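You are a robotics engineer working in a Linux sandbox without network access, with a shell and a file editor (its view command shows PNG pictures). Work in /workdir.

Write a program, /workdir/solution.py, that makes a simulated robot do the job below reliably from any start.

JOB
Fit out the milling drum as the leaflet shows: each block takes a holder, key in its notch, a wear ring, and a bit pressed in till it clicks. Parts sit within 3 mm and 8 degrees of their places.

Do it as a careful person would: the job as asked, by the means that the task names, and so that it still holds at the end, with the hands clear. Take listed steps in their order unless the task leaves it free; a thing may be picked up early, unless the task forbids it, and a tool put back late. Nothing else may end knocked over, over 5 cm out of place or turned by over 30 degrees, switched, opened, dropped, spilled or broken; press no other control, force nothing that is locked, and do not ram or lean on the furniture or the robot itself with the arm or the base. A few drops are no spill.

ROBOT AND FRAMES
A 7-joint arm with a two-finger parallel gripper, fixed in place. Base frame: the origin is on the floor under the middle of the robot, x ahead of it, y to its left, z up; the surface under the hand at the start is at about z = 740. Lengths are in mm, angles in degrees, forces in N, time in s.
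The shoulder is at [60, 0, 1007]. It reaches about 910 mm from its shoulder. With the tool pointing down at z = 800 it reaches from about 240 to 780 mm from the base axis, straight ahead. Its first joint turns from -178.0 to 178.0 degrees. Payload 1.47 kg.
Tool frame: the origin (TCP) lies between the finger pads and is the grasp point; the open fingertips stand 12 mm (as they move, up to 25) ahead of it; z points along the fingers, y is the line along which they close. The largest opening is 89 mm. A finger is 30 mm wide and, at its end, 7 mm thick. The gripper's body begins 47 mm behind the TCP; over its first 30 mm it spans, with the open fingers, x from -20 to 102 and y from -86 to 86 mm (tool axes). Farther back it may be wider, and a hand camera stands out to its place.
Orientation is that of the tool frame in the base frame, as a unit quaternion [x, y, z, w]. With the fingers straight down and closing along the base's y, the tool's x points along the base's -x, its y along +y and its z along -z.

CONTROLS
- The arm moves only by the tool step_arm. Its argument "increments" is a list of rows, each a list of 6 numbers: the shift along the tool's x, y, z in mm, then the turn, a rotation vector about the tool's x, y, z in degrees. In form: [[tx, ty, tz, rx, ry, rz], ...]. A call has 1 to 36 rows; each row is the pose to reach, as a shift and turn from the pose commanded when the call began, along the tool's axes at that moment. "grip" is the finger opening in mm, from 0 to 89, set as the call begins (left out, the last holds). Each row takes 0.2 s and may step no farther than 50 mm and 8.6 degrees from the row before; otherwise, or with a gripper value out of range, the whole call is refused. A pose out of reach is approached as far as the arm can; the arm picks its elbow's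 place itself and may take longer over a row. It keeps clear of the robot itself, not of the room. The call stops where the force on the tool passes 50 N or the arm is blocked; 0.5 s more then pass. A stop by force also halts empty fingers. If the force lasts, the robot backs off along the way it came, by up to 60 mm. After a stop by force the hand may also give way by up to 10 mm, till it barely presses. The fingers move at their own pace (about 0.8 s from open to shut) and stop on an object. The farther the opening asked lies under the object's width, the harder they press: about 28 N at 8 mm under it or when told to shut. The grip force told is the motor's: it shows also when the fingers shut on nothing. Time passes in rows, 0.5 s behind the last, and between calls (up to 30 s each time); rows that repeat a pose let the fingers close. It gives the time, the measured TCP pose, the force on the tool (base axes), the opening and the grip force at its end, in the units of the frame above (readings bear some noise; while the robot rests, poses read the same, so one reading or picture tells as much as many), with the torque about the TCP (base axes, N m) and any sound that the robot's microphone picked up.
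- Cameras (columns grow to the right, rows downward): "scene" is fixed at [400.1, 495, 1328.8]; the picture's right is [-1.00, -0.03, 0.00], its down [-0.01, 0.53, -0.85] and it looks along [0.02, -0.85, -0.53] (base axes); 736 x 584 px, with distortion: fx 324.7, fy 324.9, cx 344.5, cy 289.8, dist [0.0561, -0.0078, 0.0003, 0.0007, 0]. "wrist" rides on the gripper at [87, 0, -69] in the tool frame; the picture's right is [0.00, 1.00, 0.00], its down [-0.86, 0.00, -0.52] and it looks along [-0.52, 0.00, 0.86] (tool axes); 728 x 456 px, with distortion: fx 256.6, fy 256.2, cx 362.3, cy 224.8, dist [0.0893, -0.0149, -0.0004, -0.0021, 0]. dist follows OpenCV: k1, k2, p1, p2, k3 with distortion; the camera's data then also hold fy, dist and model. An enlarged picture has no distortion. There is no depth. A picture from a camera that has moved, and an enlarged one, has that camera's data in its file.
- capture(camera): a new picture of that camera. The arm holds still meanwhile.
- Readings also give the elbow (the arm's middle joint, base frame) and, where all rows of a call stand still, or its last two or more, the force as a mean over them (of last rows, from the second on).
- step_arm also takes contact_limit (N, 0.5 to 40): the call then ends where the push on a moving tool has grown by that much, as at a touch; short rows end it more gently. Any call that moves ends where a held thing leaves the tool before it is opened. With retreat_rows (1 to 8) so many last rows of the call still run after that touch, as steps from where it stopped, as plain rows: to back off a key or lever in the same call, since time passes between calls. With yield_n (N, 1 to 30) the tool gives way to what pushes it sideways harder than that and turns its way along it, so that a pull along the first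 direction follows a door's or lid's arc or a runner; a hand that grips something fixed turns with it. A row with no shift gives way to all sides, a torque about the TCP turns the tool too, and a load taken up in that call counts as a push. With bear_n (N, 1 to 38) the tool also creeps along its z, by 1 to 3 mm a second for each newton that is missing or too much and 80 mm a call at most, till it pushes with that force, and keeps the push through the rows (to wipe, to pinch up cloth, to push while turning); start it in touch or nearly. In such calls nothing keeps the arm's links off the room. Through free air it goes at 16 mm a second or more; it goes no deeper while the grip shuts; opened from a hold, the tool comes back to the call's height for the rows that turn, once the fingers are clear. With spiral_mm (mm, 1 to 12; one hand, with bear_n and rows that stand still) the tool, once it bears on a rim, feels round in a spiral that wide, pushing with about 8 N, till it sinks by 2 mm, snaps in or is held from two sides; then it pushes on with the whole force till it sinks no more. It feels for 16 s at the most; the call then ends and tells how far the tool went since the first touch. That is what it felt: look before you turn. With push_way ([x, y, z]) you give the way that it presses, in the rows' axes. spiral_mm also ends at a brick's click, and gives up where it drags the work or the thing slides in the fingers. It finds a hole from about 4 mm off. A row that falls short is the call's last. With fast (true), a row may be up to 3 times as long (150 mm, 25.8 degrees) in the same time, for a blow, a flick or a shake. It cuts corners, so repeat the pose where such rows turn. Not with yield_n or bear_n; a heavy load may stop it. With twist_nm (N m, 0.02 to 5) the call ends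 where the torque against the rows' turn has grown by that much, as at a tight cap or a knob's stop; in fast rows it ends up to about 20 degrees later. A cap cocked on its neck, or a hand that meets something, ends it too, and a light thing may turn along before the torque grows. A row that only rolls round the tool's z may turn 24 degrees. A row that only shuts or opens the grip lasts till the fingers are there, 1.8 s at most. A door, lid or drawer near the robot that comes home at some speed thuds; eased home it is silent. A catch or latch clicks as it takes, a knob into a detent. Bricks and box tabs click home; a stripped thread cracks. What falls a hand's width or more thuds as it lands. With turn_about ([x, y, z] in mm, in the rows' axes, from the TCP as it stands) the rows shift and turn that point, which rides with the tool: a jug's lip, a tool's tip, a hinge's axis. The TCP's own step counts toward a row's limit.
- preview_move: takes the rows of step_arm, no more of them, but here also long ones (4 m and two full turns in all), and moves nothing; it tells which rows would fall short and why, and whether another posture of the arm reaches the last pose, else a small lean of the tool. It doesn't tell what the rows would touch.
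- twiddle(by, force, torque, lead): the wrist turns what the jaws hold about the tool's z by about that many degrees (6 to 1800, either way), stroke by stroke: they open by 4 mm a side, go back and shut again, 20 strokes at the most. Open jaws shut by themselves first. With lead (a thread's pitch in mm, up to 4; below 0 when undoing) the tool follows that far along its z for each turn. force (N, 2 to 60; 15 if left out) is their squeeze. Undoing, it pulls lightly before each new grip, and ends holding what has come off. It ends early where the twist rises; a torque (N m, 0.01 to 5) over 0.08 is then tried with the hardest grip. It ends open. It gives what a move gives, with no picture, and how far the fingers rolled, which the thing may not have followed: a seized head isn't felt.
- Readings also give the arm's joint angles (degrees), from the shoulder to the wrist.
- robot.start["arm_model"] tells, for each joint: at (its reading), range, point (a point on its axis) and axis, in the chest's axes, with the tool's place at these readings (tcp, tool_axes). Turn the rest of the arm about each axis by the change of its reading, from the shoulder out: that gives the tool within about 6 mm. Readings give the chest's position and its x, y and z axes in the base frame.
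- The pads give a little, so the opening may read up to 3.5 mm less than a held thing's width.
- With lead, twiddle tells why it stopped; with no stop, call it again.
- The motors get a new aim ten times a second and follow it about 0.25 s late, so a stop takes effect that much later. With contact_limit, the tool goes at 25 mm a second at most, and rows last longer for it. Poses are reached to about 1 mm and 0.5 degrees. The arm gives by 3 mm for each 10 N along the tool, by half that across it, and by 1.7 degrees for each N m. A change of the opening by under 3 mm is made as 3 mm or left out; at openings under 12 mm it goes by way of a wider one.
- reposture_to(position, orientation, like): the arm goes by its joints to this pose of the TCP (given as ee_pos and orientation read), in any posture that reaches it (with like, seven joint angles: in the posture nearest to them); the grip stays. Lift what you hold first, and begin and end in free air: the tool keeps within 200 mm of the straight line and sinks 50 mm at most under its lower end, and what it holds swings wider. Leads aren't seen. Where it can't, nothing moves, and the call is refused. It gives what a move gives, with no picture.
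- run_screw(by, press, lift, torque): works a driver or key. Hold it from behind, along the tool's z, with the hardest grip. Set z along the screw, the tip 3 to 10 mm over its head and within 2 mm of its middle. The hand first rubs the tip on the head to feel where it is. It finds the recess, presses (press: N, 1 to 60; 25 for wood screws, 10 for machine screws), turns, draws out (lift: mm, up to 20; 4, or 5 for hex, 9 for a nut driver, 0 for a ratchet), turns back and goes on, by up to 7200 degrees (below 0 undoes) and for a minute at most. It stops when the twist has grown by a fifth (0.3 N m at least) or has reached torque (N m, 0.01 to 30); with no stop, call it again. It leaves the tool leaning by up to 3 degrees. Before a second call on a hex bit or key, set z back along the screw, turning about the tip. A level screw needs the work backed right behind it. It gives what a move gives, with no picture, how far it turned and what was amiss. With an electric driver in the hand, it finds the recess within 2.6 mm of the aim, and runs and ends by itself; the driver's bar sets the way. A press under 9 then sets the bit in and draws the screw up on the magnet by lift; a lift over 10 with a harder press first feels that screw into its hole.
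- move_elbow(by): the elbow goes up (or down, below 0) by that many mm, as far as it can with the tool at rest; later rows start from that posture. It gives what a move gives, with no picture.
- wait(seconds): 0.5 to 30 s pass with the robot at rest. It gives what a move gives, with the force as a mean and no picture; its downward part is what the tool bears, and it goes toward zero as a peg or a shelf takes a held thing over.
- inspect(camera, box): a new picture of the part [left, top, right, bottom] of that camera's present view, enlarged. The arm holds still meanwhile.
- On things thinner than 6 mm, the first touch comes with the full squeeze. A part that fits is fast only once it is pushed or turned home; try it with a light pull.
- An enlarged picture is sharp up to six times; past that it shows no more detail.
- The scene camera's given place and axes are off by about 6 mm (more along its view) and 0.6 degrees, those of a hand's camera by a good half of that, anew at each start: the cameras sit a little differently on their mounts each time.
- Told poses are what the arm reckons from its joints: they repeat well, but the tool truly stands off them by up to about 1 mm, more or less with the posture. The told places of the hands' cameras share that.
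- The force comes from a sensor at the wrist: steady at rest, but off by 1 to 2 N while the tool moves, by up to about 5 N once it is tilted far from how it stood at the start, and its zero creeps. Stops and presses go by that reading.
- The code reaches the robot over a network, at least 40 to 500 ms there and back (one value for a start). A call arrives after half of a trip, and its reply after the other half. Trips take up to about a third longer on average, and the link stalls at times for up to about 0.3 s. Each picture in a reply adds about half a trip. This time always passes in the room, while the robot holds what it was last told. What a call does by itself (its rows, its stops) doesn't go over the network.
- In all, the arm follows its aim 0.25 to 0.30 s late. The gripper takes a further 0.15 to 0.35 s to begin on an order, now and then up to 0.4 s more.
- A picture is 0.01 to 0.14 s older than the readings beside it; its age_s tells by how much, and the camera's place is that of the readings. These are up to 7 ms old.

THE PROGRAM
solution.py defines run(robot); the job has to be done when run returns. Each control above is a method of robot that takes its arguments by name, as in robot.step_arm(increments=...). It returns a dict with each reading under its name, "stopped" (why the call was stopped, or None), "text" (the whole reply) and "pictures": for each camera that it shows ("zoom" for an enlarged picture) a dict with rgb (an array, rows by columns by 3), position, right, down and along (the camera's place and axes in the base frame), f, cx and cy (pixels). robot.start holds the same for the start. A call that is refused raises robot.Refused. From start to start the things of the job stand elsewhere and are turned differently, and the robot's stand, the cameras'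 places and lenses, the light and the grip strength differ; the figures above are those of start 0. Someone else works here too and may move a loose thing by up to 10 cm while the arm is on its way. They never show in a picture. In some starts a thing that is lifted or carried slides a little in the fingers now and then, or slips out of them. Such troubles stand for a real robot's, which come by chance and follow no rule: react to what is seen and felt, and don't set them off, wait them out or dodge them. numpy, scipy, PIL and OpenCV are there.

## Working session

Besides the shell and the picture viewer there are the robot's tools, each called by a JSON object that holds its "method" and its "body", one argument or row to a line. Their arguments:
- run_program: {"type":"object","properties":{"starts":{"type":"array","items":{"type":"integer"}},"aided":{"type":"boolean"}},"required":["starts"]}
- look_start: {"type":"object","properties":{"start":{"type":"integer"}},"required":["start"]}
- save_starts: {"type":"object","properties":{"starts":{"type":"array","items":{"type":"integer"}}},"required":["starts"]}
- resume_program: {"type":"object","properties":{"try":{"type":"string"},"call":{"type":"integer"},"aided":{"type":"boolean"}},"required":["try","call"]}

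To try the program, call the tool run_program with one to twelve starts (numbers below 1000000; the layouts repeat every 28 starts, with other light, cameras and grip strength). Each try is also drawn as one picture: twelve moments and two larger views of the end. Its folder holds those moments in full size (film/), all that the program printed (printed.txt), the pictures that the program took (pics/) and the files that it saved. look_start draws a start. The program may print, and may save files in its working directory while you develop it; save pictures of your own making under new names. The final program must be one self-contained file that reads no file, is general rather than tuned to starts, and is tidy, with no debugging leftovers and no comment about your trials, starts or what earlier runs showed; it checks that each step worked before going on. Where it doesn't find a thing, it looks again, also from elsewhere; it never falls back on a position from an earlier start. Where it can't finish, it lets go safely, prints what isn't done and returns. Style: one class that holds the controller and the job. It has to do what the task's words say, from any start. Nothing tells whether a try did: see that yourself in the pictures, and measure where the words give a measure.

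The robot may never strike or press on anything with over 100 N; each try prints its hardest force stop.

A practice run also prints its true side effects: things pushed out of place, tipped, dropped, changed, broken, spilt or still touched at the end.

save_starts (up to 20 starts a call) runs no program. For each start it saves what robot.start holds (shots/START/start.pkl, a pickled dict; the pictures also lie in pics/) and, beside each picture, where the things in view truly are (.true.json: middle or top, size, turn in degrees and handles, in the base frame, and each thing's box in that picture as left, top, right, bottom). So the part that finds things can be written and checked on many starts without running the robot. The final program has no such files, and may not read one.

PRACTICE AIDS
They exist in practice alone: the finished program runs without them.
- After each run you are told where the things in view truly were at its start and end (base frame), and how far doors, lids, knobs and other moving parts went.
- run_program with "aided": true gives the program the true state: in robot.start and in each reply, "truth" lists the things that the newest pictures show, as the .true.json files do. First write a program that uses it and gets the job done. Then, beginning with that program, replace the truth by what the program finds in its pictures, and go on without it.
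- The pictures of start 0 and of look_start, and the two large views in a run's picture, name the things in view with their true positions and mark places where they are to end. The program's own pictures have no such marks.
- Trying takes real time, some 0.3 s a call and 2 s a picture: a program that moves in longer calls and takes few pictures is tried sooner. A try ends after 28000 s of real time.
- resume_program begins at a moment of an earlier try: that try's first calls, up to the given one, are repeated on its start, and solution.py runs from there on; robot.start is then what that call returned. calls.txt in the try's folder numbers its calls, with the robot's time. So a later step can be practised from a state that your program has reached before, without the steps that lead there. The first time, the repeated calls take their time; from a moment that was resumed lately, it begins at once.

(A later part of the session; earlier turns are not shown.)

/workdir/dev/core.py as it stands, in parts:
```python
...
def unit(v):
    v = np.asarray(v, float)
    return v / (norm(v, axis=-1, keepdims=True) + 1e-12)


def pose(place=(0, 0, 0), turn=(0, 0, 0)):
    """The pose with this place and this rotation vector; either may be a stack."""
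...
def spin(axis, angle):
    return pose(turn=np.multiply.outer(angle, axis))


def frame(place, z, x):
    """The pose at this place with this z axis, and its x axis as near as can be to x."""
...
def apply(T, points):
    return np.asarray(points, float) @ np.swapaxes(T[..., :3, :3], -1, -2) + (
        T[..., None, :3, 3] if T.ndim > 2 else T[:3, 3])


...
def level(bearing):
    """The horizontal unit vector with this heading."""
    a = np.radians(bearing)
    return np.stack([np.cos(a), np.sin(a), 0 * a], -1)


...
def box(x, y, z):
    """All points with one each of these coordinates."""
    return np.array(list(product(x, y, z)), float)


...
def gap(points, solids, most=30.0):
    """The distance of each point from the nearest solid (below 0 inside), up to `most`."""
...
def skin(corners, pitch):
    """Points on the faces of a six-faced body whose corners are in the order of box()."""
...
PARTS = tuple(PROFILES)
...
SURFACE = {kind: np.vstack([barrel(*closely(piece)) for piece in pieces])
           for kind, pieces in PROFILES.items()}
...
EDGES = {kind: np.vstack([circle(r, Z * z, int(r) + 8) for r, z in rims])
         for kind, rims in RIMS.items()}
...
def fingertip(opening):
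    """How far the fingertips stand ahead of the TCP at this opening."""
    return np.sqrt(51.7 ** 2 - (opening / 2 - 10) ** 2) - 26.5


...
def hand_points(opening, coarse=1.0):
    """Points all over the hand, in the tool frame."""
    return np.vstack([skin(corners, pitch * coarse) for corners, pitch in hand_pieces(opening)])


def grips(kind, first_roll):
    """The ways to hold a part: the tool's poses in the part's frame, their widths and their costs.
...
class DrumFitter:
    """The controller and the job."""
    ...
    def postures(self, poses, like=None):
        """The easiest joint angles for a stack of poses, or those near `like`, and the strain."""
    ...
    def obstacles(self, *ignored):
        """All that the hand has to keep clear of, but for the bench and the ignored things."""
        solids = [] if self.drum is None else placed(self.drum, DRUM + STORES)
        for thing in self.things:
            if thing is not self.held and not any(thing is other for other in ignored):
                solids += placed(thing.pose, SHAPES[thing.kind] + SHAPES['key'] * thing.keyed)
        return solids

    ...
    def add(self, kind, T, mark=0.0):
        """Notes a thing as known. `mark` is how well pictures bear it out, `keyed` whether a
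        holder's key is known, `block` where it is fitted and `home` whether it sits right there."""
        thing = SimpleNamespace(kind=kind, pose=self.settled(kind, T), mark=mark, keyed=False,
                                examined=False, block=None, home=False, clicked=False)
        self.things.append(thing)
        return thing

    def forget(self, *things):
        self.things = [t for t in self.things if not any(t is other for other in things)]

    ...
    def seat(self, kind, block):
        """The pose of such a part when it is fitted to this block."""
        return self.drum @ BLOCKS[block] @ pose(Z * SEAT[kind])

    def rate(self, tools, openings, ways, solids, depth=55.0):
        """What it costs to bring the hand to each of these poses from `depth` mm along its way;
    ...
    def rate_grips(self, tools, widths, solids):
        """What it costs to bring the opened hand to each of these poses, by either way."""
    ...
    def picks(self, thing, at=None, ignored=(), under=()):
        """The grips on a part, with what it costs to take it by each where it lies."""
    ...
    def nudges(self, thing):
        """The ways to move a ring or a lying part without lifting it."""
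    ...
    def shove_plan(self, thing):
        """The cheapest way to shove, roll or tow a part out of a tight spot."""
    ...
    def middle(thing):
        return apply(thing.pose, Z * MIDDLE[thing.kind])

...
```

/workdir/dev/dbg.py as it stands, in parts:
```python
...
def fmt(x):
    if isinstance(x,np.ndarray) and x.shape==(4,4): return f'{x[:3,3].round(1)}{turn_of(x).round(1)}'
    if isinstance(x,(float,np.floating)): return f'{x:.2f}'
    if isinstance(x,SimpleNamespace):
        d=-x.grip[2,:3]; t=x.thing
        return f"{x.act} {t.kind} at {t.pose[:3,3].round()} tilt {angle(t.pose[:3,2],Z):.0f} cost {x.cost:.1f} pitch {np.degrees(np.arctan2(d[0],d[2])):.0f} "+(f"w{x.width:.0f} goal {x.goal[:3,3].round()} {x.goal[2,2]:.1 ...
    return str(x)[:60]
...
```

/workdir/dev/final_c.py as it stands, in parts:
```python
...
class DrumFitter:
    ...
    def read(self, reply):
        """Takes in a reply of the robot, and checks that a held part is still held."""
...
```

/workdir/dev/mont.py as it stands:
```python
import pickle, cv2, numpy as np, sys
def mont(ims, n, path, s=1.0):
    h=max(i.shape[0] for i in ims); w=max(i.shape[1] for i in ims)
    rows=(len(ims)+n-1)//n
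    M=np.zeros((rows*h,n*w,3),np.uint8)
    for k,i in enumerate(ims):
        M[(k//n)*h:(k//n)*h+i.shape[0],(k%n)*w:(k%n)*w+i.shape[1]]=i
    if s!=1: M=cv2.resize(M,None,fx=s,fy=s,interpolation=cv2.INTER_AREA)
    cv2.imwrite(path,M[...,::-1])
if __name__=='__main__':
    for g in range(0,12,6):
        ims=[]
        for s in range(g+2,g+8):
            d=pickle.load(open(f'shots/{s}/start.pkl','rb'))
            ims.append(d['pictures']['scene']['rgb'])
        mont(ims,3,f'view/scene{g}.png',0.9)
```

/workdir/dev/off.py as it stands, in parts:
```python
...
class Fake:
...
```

```bash
cd /workdir/dev; cat > t90.py <<'E'
"""ring on the shell before block 1 (049_185)"""
import os; os.environ['OMP_NUM_THREADS']=os.environ['OPENBLAS_NUM_THREADS']='1'
from off import *
from dbg import fmt
def build(n=17,origin=(440,0,739),yaw=0,rings=3):
    J=DrumFitter(Fake(n)); J.drum=pose(np.array(origin,float),Z*yaw); J.bench=739.5
    for b in range(4):
        for kind in PARTS[:2]:
            if kind=='holder' or b<rings: t=J.add(kind,J.seat(kind,b),1.0); t.block=b; t.home=True; t.keyed=kind=='holder'
    return J
def on_shell(J,x,y):
    n=unit(np.array([x+78,0,np.sqrt(300**2-(x+78)**2)])); foot=np.array([-78,y,-216.5])+300*n
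    t=J.add('ring',J.drum@frame(foot,n,X)); t.examined=True; return t
if __name__=='__main__':
    J=build(); t=on_shell(J,21.5,-113); print(J.middle(t),gap(apply(t.pose,SURFACE['ring']+Z*2),J.obstacles(t)).min())
    poses,widths,costs=J.picks(t); print('picks',np.isfinite(costs).sum())
    for nd in J.nudges(t): print(nd.act,len(nd.tools),np.isfinite(nd.costs).sum())
    print(fmt(J.shove_plan(t)) if J.shove_plan(t).cost<np.inf else 'no shove')
    # what blocks?
    poses,widths,costs=grips('ring',0); tools=(t.pose@poses).reshape(-1,4,4); pts=hand_points(52); body=pts[:,2]<-35
    room=gap(apply(tools,pts),J.obstacles(t),16); f=room[:,~body].min(1); r=room[:,body].min(1); strain=J.postures(tools)[1]
    sc=np.minimum(f,r-1.5)
    for k in np.argsort(-sc)[:14]:
        d=-poses.reshape(-1,4,4)[k][2,:3]; print(k//24,k%24*15,'pitch',round(np.degrees(np.arctan2(d[0],d[2]))),'fing',f[k].round(1),'body',r[k].round(1),'strain',strain[k].round(1),tools[k][:3,2].round(2))
E
python3 t90.py; grep -n "def ways_out" -A12 core.py; grep -n "def settled" -A22 core.py
```

```text
[ 463.16 -113.    810.24] -1.6661377
picks 0
shove 216 0
no shove
4 180 pitch -60 fing -7.6 body -1.7 strain 2.2 [ 0.65 -0.   -0.76]
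16 0 pitch 60 fing -7.6 body -2.7 strain 2.2 [ 0.65  0.   -0.76]
8 165 pitch -15 fing -9.4 body -9.2 strain 0.0 [-0.08 -0.07 -0.99]
13 345 pitch 15 fing -9.4 body -9.2 strain inf [-0.08 -0.07 -0.99]
4 165 pitch -60 fing -7.0 body -9.4 strain 2.7 [ 0.62 -0.22 -0.75]
16 345 pitch 60 fing -7.0 body -9.4 strain 2.7 [ 0.62 -0.22 -0.75]
13 330 pitch 15 fing -11.8 body -9.1 strain 0.6 [-0.11 -0.13 -0.99]
8 150 pitch -15 fing -11.8 body -9.1 strain 0.0 [-0.11 -0.13 -0.99]
8 135 pitch -15 fing -12.0 body -9.2 strain 0.0 [-0.15 -0.18 -0.97]
13 315 pitch 15 fing -12.0 body -9.2 strain 0.3 [-0.15 -0.18 -0.97]
4 195 pitch -60 fing -12.6 body 13.9 strain 0.5 [ 0.62  0.22 -0.75]
16 15 pitch 60 fing -12.6 body -5.2 strain 0.4 [ 0.62  0.22 -0.75]
15 180 pitch 45 fing -9.0 body -11.1 strain 0.0 [-0.9   0.   -0.43]
5 0 pitch -45 fing -9.0 body -11.1 strain inf [-0.9   0.   -0.43]
377:def ways_out(tools):
378-    """Two ways along which the fingers slide off a part: the most upward one, and straight back."""
379-    closing = tools[..., :3, 1]
380-    return np.array([unit(Z - closing * closing[..., 2:]), -tools[..., :3, 2]])
381-
382-
383-def cheapest(plans):
384-    """The plan to prefer: a cheap one, that fits the part at once, of a part already looked at."""
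385-    return min((plan for plan in plans if plan.cost < np.inf), default=NO_PLAN,
386-               key=lambda plan: plan.cost + 2 * (plan.act == 'shift') - 2 * plan.thing.examined)
387-
388-
389-class Trouble(Exception):
1027:    def settled(self, kind, T):
1028-        """The pose, raised as far as needed for the thing not to sink into the bench."""
1029-        T = T @ FLIPPED if kind == 'ring' and T[2, 2] < 0 else T
1030-        lowest = min(apply(T, s.corners)[:, 2].min() for s in SHAPES[kind])
1031-        return pose(Z * max(0, self.bench - lowest)) @ T
1032-
1033-    def add(self, kind, T, mark=0.0):
1034-        """Notes a thing as known. `mark` is how well pictures bear it out, `keyed` whether a
1035-        holder's key is known, `block` where it is fitted and `home` whether it sits right there."""
1036-        thing = SimpleNamespace(kind=kind, pose=self.settled(kind, T), mark=mark, keyed=False,
1037-                                examined=False, block=None, home=False, clicked=False)
1038-        self.things.append(thing)
1039-        return thing
1040-
1041-    def forget(self, *things):
1042-        self.things = [t for t in self.things if not any(t is other for other in things)]
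1043-
1044-    def loose(self, *kinds):
1045-        return [t for t in self.things if t.kind in kinds and t.block is None]
1046-
1047-    def missing(self, kind, least=0.0):
1048-        """How many parts of this kind aren't known, or not borne out by this share of edges."""
1049-        return len(BLOCKS) - len([t for t in self.things if t.kind == kind and t.mark >= least])
```

```bash
cd /workdir/dev; cat > t91.py <<'E'
"""map of ring places on the shell that can be picked (P), shoved (s) or not (#)"""
from t90 import *
import sys
def test(J,x,y):
    t=on_shell(J,x,y)
    try:
        if gap(apply(t.pose,np.vstack([SURFACE['ring'],EDGES['ring'][:,:3]])*(1,1,.6)+Z*4),J.obstacles(t)).min()<0: return ' '
        if J.picks(t)[2].min()<np.inf: return '.'
        return 's' if J.shove_plan(t).cost<np.inf else '#'
    finally: J.forget(t)
J=build(origin=(int(sys.argv[1]),0,739))
for x in range(-80,81,10): print(f'{x:4d}',''.join(test(J,x,y) for y in range(-160,161,10)),flush=True)
E
(time python3 t91.py 440 > cache/m440.txt) 2>&1 | grep real & python3 t91.py 590 > cache/m590.txt; wait; paste -d'|' cache/m440.txt cache/m590.txt
```

```text
real	2m13.240s
 -80 ..........................###....| -80 .................................
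 -70 .........................####....| -70 ............................#....
 -60 .....................s##         | -60 ......................ss         
 -50 ...................#####         | -50 ......................##         
 -40 ...................#####         | -40 ....................####         
 -30 ..............ss                 | -30 ..............ss                 
 -20 .............#s#                 | -20 ..............s#                 
 -10 ............####                 | -10 ............####                 
   0 ......ss                         |   0 ......ss                         
  10 ......s#                         |  10 ......s#                         
  20 ....####                         |  20 ....####                         
  30                                  |  30                                  
  40                                 .|  40                                 .
  50                          ........|  50                          ........
  60                          ........|  60                          ........
  70                         .........|  70                         .........
  80                  ................|  80                  ................
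```

```bash
cd /workdir/dev; grep -n "^BLOCKS\|^DRUM\|^def solid\|^SHELL" -A7 core.py | head -70; cat > t92.py <<'E'
from t90 import *
for ox in (440,590):
  J=build(origin=(ox,0,739),rings=4)
  for x,y in ((21.5,-113),(20,-100),(-12,-40),(-10,-20),(-42,40),(-42,60),(-72,120)):
    t=on_shell(J,x,y); S=J.obstacles(t); out=[]
    for pitch in (60,68,75,82,-60,-68,-75,-82):
        sine,cosine=abs(np.sin(np.radians(pitch))),np.cos(np.radians(pitch)); aside=-2.5
        side,reach=np.copysign(1,pitch)*(15.5-3.5*sine-aside*cosine),3.5*cosine-aside*sine
        rolls=np.arange(0,360,5)
        poses=pose(5*Z)@spin(Z,rolls)@spin(Y,180-pitch)@pose(np.array([-side,0,reach-fingertip(44)]))
        tools=t.pose@poses; pts=hand_points(52); body=pts[:,2]<-35
        room=gap(apply(tools,pts),S,16); f=room[:,~body].min(1); r=room[:,body].min(1); strain=J.postures(tools)[1]
        k=np.argmax(np.minimum(f,r-1.5)-100*np.isinf(strain)); c=J.rate_grips(tools,44.,S)
        out.append(f'{pitch}:r{rolls[k]} f{f[k]:.0f} b{r[k]:.0f} s{strain[k]:.0f} c{c.min():.0f}')
    print(ox,x,y,' | '.join(out)); J.forget(t)
E
python3 t92.py
```

```text
105:def solid(corners):
106-    """A convex body as its corners, its bounding planes and its bounding sphere."""
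107-    planes = np.unique(ConvexHull(corners).equations.round(4), axis=0)
108-    middle = (corners.min(0) + corners.max(0)) / 2
109-    return SimpleNamespace(corners=corners, planes=planes, middle=middle,
110-                           radius=norm(corners - middle, axis=1).max())
111-
112-
--
185:BLOCKS = [pose(place) @ spin(Z, 180) @ spin(Y, lean) for place, lean in (
186-    ((63.9, -120, 108.1), 16), ((29.9, -40, 121.1), 22),
187-    ((-5.3, 40, 130.6), 28), ((-41.3, 120, 136.3), 34))]
188-BLOCK_FACE = np.vstack(
189-    [line((-29, -28, 0), (-29, 28, 0), 10), circle(14.1, 0, 24, 30, 330)]
190-    + [line((a, s * b, 0), (c, s * d, 0), count) for s in (1, -1) for a, b, c, d, count in (
191-        (-29, 28, 19, 28, 8), (19, 28, 29, 20, 3), (29, 20, 29, 5.6, 3), (14, 5.6, 29, 5.6, 4))])
192-FACES = np.vstack([moved(block, BLOCK_FACE) for block in BLOCKS])
193:SHELL = [pose((-78, 0, -216.5)) @ spin(Y, lean) @ pose(300 * Z) for lean in (1, 11, 21, 31)]
194:DRUM = [solid(corners) for corners in (
195-    [box((-98.5, 98.5), (-207, 207), (0, 10))]
196-    + [barrel((11, 10), (9, 19)) + (x, y, 0) for x in (-74, 74) for y in (-190, 190)]
197-    + [apply(T, box((-26, 26), (-170, 170), (-14, 0))) for T in SHELL]
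198-    + [np.array([(x, y + t, z) for t in (-5, 5) for x, z in ((-85, 10), (85, 10), (85, 25),
199-                                                             (0, 60), (-85, 70))], float)
200-       for y in (-140, 140)]
201-    + [apply(T, [(x, y, z) for y in (-28, 28)
440 21.5 -113 60:r355 f-5 b-4 s3 cinf | 68:r0 f-5 b-3 s3 cinf | 75:r0 f-3 b-4 s3 cinf | 82:r0 f-0 b4 s3 cinf | -60:r175 f-5 b-4 s3 cinf | -68:r175 f-3 b2 s3 cinf | -75:r175 f-2 b9 s4 cinf | -82:r180 f-0 b-4 s4 cinf
440 20 -100 60:r5 f-8 b-3 s1 cinf | 68:r0 f-8 b-3 s3 cinf | 75:r10 f-7 b-4 s1 cinf | 82:r15 f-6 b-4 s1 cinf | -60:r185 f-8 b-3 s2 cinf | -68:r180 f-8 b2 s3 cinf | -75:r190 f-7 b8 s2 cinf | -82:r190 f-7 b-5 s2 cinf
440 -12 -40 60:r0 f-2 b4 s4 cinf | 68:r0 f-2 b10 s4 cinf | 75:r0 f1 b16 s4 c10 | 82:r10 f-0 b8 s3 cinf | -60:r180 f-2 b4 s4 cinf | -68:r180 f-2 b10 s4 cinf | -75:r180 f1 b16 s5 c11 | -82:r190 f-0 b8 s3 cinf
440 -10 -20 60:r5 f-8 b-3 s3 cinf | 68:r10 f-8 b12 s4 cinf | 75:r10 f-7 b11 s4 cinf | 82:r15 f-6 b6 s2 cinf | -60:r185 f-8 b-3 s4 cinf | -68:r190 f-8 b12 s4 cinf | -75:r190 f-7 b13 s5 cinf | -82:r195 f-6 b6 s3 cinf
440 -42 40 60:r0 f-2 b4 s5 cinf | 68:r340 f-8 b-5 s7 cinf | 75:r340 f-6 b-2 s3 cinf | 82:r340 f-4 b4 s3 cinf | -60:r180 f-2 b4 s5 cinf | -68:r160 f-8 b-5 s6 cinf | -75:r160 f-6 b-2 s4 cinf | -82:r155 f-5 b-2 s2 cinf
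440 -42 60 60:r0 f-8 b-6 s5 cinf | 68:r340 f-13 b-11 s2 cinf | 75:r345 f-12 b-0 s8 cinf | 82:r345 f-10 b6 s3 cinf | -60:r180 f-8 b-6 s5 cinf | -68:r160 f-13 b-11 s2 cinf | -75:r165 f-12 b-0 s7 cinf | -82:r160 f-12 b4 s3 cinf
440 -72 120 60:r350 f-5 b16 s3 cinf | 68:r345 f-6 b16 s2 cinf | 75:r350 f-4 b16 s2 cinf | 82:r350 f-1 b16 s2 cinf | -60:r170 f-5 b16 s4 cinf | -68:r165 f-6 b16 s2 cinf | -75:r170 f-4 b16 s3 cinf | -82:r155 f-6 b16 s3 cinf
590 21.5 -113 60:r5 f-9 b-3 s1 cinf | 68:r0 f-5 b-3 s2 cinf | 75:r0 f-3 b-4 s2 cinf | 82:r0 f-0 b4 s2 cinf | -60:r175 f-5 b-4 s2 cinf | -68:r175 f-3 b2 s3 cinf | -75:r175 f-2 b9 s3 cinf | -82:r180 f-0 b-4 s3 cinf
590 20 -100 60:r5 f-8 b-3 s1 cinf | 68:r0 f-8 b-3 s2 cinf | 75:r10 f-7 b-4 s1 cinf | 82:r15 f-6 b-4 s1 cinf | -60:r185 f-8 b-3 s1 cinf | -68:r180 f-8 b2 s2 cinf | -75:r190 f-7 b8 s1 cinf | -82:r190 f-7 b-5 s2 cinf
590 -12 -40 60:r0 f-2 b4 s5 cinf | 68:r0 f-2 b10 s6 cinf | 75:r0 f1 b16 s3 c6 | 82:r0 f1 b10 s7 c6 | -60:r180 f-2 b4 s3 cinf | -68:r180 f-2 b10 s4 cinf | -75:r180 f1 b16 s3 c7 | -82:r180 f1 b10 s6 c7
590 -10 -20 60:r5 f-8 b-3 s2 cinf | 68:r10 f-8 b12 s1 cinf | 75:r10 f-7 b11 s2 cinf | 82:r15 f-6 b6 s1 cinf | -60:r185 f-8 b-3 s2 cinf | -68:r190 f-8 b12 s2 cinf | -75:r190 f-7 b13 s3 cinf | -82:r195 f-6 b6 s2 cinf
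590 -42 40 60:r0 f-2 b4 s2 cinf | 68:r0 f-2 b10 s3 cinf | 75:r0 f1 b16 s8 c16 | 82:r0 f1 b12 s8 c11 | -60:r180 f-2 b4 s3 cinf | -68:r180 f-2 b10 s3 cinf | -75:r180 f1 b16 s6 c12 | -82:r180 f1 b12 s8 c13
590 -42 60 60:r0 f-8 b-6 s2 cinf | 68:r10 f-8 b13 s3 cinf | 75:r15 f-7 b14 s3 cinf | 82:r15 f-5 b6 s3 cinf | -60:r180 f-8 b-6 s3 cinf | -68:r190 f-8 b13 s3 cinf | -75:r195 f-7 b14 s4 cinf | -82:r195 f-5 b6 s4 cinf
590 -72 120 60:r0 f-2 b16 s3 cinf | 68:r0 f-2 b16 s3 cinf | 75:r0 f0 b16 s3 cinf | 82:r0 f2 b16 s3 cinf | -60:r180 f-2 b16 s3 cinf | -68:r180 f-2 b16 s3 cinf | -75:r180 f0 b16 s4 cinf | -82:r180 f2 b16 s4 cinf
```

```bash
cd /workdir/dev; sed -n 201,206p core.py; cat > t93.py <<'E'
from t90 import *
def hooks(J,ring,tilts,step=15):
    tilt, bearing, roll = box(tilts, range(0, 360, step), range(0, 360, step)).T
    turns = pose(turn=level(bearing) * tilt[:, None]) @ spin(Z, roll) @ spin(Y, 180)
    tips = apply(turns, skin(box((-15.5, 15.5), (-7.5, 7.5), fingertip(0) - np.r_[18, 0]), 1.5))
    lowest = tips[..., 2].min(1, keepdims=True)
    dipped = np.where((tips[..., 2] < lowest + 6)[..., None], tips[..., :2], np.nan)
    centre = (np.nanmin(dipped, 1) + np.nanmax(dipped, 1)) / 2
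    rad = np.nanmax(norm(dipped - centre[:, None], axis=2), 1); fits=rad < 12.5
    return (ring.pose@pose(4*Z - np.c_[centre, lowest]) @ turns)[fits],rad[fits]
if __name__=='__main__':
 for ox in (440,590):
  J=build(origin=(ox,0,739),rings=4)
  for x,y in ((21.5,-113),(20,-100),(20,-90),(-12,-40),(-10,-20),(-10,-10),(-42,40),(-42,60),(-42,70),(-72,120)):
    t=on_shell(J,x,y); S=J.obstacles(t); out=[]
    for tilt in (18,28,40,50,60,68):
        tools,rad=hooks(J,t,[tilt]); pts=hand_points(0,1.5); body=pts[:,2]<-35
        room=gap(apply(tools,pts),S,16); f=room[:,~body].min(1); r=room[:,body].min(1); sc=np.minimum(f,r-1.5)
        ok=sc>-1; c=np.inf; c2=np.inf
        if ok.any(): c=J.rate(tools[ok],0,Z,S).min(); c2=J.rate(tools[ok],0,-tools[ok][:,:3,2],S).min()
        out.append(f'{tilt}: {sc.max():.0f} up{c:.0f} back{c2:.0f}')
    print(ox,x,y,' | '.join(out),flush=True); J.forget(t)
E
python3 t93.py
```

```text
    + [apply(T, [(x, y, z) for y in (-28, 28)
                 for x, z in ((29, 0), (-29, 0), (-30.5, -33), (-17.5, -100), (29, -90))])
       for T in BLOCKS])]

# The bench top's front edge, its two ends and the strip with the stores, in the drum's frame.
BENCH_FRONT, BENCH_END, BENCH_BACK = -220, 700, 365
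440 21.5 -113 18: -9 upinf backinf | 28: -8 upinf backinf | 40: -6 upinf backinf | 50: -4 upinf backinf | 60: -2 upinf backinf | 68: -0 upinf backinf
440 20 -100 18: -7 upinf backinf | 28: -6 upinf backinf | 40: -4 upinf backinf | 50: -4 upinf backinf | 60: -2 upinf backinf | 68: -1 upinf backinf
440 20 -90 18: -10 upinf backinf | 28: -8 upinf backinf | 40: -5 upinf backinf | 50: -3 upinf backinf | 60: 0 upinf backinf | 68: -0 upinf backinf
440 -12 -40 18: -6 upinf backinf | 28: -5 upinf backinf | 40: -3 upinf backinf | 50: 2 upinf back5 | 60: 4 upinf back2 | 68: 2 upinf back5
440 -10 -20 18: -7 upinf backinf | 28: -6 upinf backinf | 40: -3 upinf backinf | 50: -4 upinf backinf | 60: -2 upinf backinf | 68: -1 upinf backinf
440 -10 -10 18: -10 upinf backinf | 28: -8 upinf backinf | 40: -5 upinf backinf | 50: -2 upinf backinf | 60: 0 upinf backinf | 68: 0 upinf backinf
440 -42 40 18: -6 upinf backinf | 28: -5 upinf backinf | 40: -4 upinf backinf | 50: 1 upinf back6 | 60: 3 upinf back6 | 68: 4 upinf back6
440 -42 60 18: -6 upinf backinf | 28: -6 upinf backinf | 40: -2 upinf backinf | 50: -4 upinf backinf | 60: -1 upinf backinf | 68: 1 upinf backinf
440 -42 70 18: -10 upinf backinf | 28: -8 upinf backinf | 40: -4 upinf backinf | 50: -2 upinf backinf | 60: 0 upinf backinf | 68: 0 upinf backinf
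440 -72 120 18: -7 upinf backinf | 28: -6 upinf backinf | 40: -4 upinf backinf | 50: 1 upinf backinf | 60: 4 upinf back1 | 68: 4 upinf back0
590 21.5 -113 18: -9 upinf backinf | 28: -8 upinf backinf | 40: -6 upinf backinf | 50: -4 upinf backinf | 60: -2 upinf backinf | 68: -0 upinf backinf
590 20 -100 18: -7 upinf backinf | 28: -6 upinf backinf | 40: -4 upinf backinf | 50: -4 upinf backinf | 60: -2 upinf backinf | 68: -1 upinf backinf
590 20 -90 18: -10 upinf backinf | 28: -8 upinf backinf | 40: -5 upinf backinf | 50: -3 upinf backinf | 60: 0 upinf backinf | 68: -0 upinf backinf
590 -12 -40 18: -6 upinf backinf | 28: -5 upinf backinf | 40: -3 upinf backinf | 50: 2 upinf back4 | 60: 4 upinf back1 | 68: 2 upinf back2
590 -10 -20 18: -7 upinf backinf | 28: -6 upinf backinf | 40: -3 upinf backinf | 50: -4 upinf backinf | 60: -2 upinf backinf | 68: -1 upinf backinf
590 -10 -10 18: -10 upinf backinf | 28: -8 upinf backinf | 40: -5 upinf backinf | 50: -2 upinf backinf | 60: 0 upinf backinf | 68: 0 upinf backinf
590 -42 40 18: -6 upinf backinf | 28: -5 upinf backinf | 40: -4 upinf backinf | 50: 1 upinf back5 | 60: 3 upinf back2 | 68: 4 upinf back4
590 -42 60 18: -6 upinf backinf | 28: -6 upinf backinf | 40: -2 upinf backinf | 50: -4 upinf backinf | 60: -1 upinf backinf | 68: 1 upinf back4
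590 -42 70 18: -10 upinf backinf | 28: -8 upinf backinf | 40: -4 upinf backinf | 50: -2 upinf backinf | 60: 0 upinf backinf | 68: 0 upinf backinf
590 -72 120 18: -7 upinf backinf | 28: -6 upinf backinf | 40: -4 upinf backinf | 50: 1 upinf backinf | 60: 4 upinf back1 | 68: 4 upinf back0
```

```bash
cd /workdir; cmp solution.py dev/final_c.py && cmp solution.py runs/049_start192/solution.py && cmp solution.py runs/048_start168/solution.py && echo same; python3 -c "import ast;ast.parse(open('solution.py').read())"; grep -n -i "truth\|debug\|todo\|trial\|pickle\|open(\|imwrite\|self.note\|self.show\|sys.path\|sleep\|earlier run\|layout" solution.py; grep -n "^class \|^def run" solution.py; head -4 solution.py; tail -4 solution.py; rm -rf __pycache__; cat runs/04[89]_start*/printed.txt | sort | uniq -c | sort -rn; grep -l "slipped out\|isn't in its seat" runs/04[89]_start*/printed.txt | wc -l
```

```text
same
500:        todo = np.arange(len(poses))
502:            q = np.tile(np.array(seed, float), (len(todo), 1))
503:            q[:, 0] += heading(wrist[todo])
504:            twist = inverse(self.forward(q)[0]) @ poses[todo]
507:            q, cost = self.solve(poses[todo], q, swivel)
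508:            better = (cost < strain[todo]) | (swivel == 0)
509:            joints[todo[better]], strain[todo[better]] = q[better], cost[better]
510:            todo = np.flatnonzero((strain > 1.2) & (norm(wrist, axis=1) < 380))
511:            if not len(todo):
389:class Trouble(Exception):
393:class Lost(Trouble):
401:class DrumFitter:
2369:def run(robot):
"""Fits out a milling drum: a holder, a wear ring and a cutter bit for each of its four blocks.

Lengths are in mm, angles in degrees, forces in N. Poses are 4 x 4 matrices in the base frame.
"""


def run(robot):
    DrumFitter(robot).work()
     23 The drum is fitted out.
      9 Setback: found no way to take a ring.
      4 Setback: the holder slipped out of the fingers.
      4 Setback: the holder isn't where it was.
      3 Setback: the ring slipped out of the fingers.
      3 Setback: the fingers didn't get a true hold of the holder.
      3 Setback: the bit slipped out of the fingers.
      2 Setback: the bit isn't where it was.
      1 Setback: the ring isn't where it was.
      1 Setback: the ring isn't in its seat.
      1 Setback: the fingers didn't get a true hold of the ring.
      1 Not done: the ring of block 4, the bit of block 4.
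7
```

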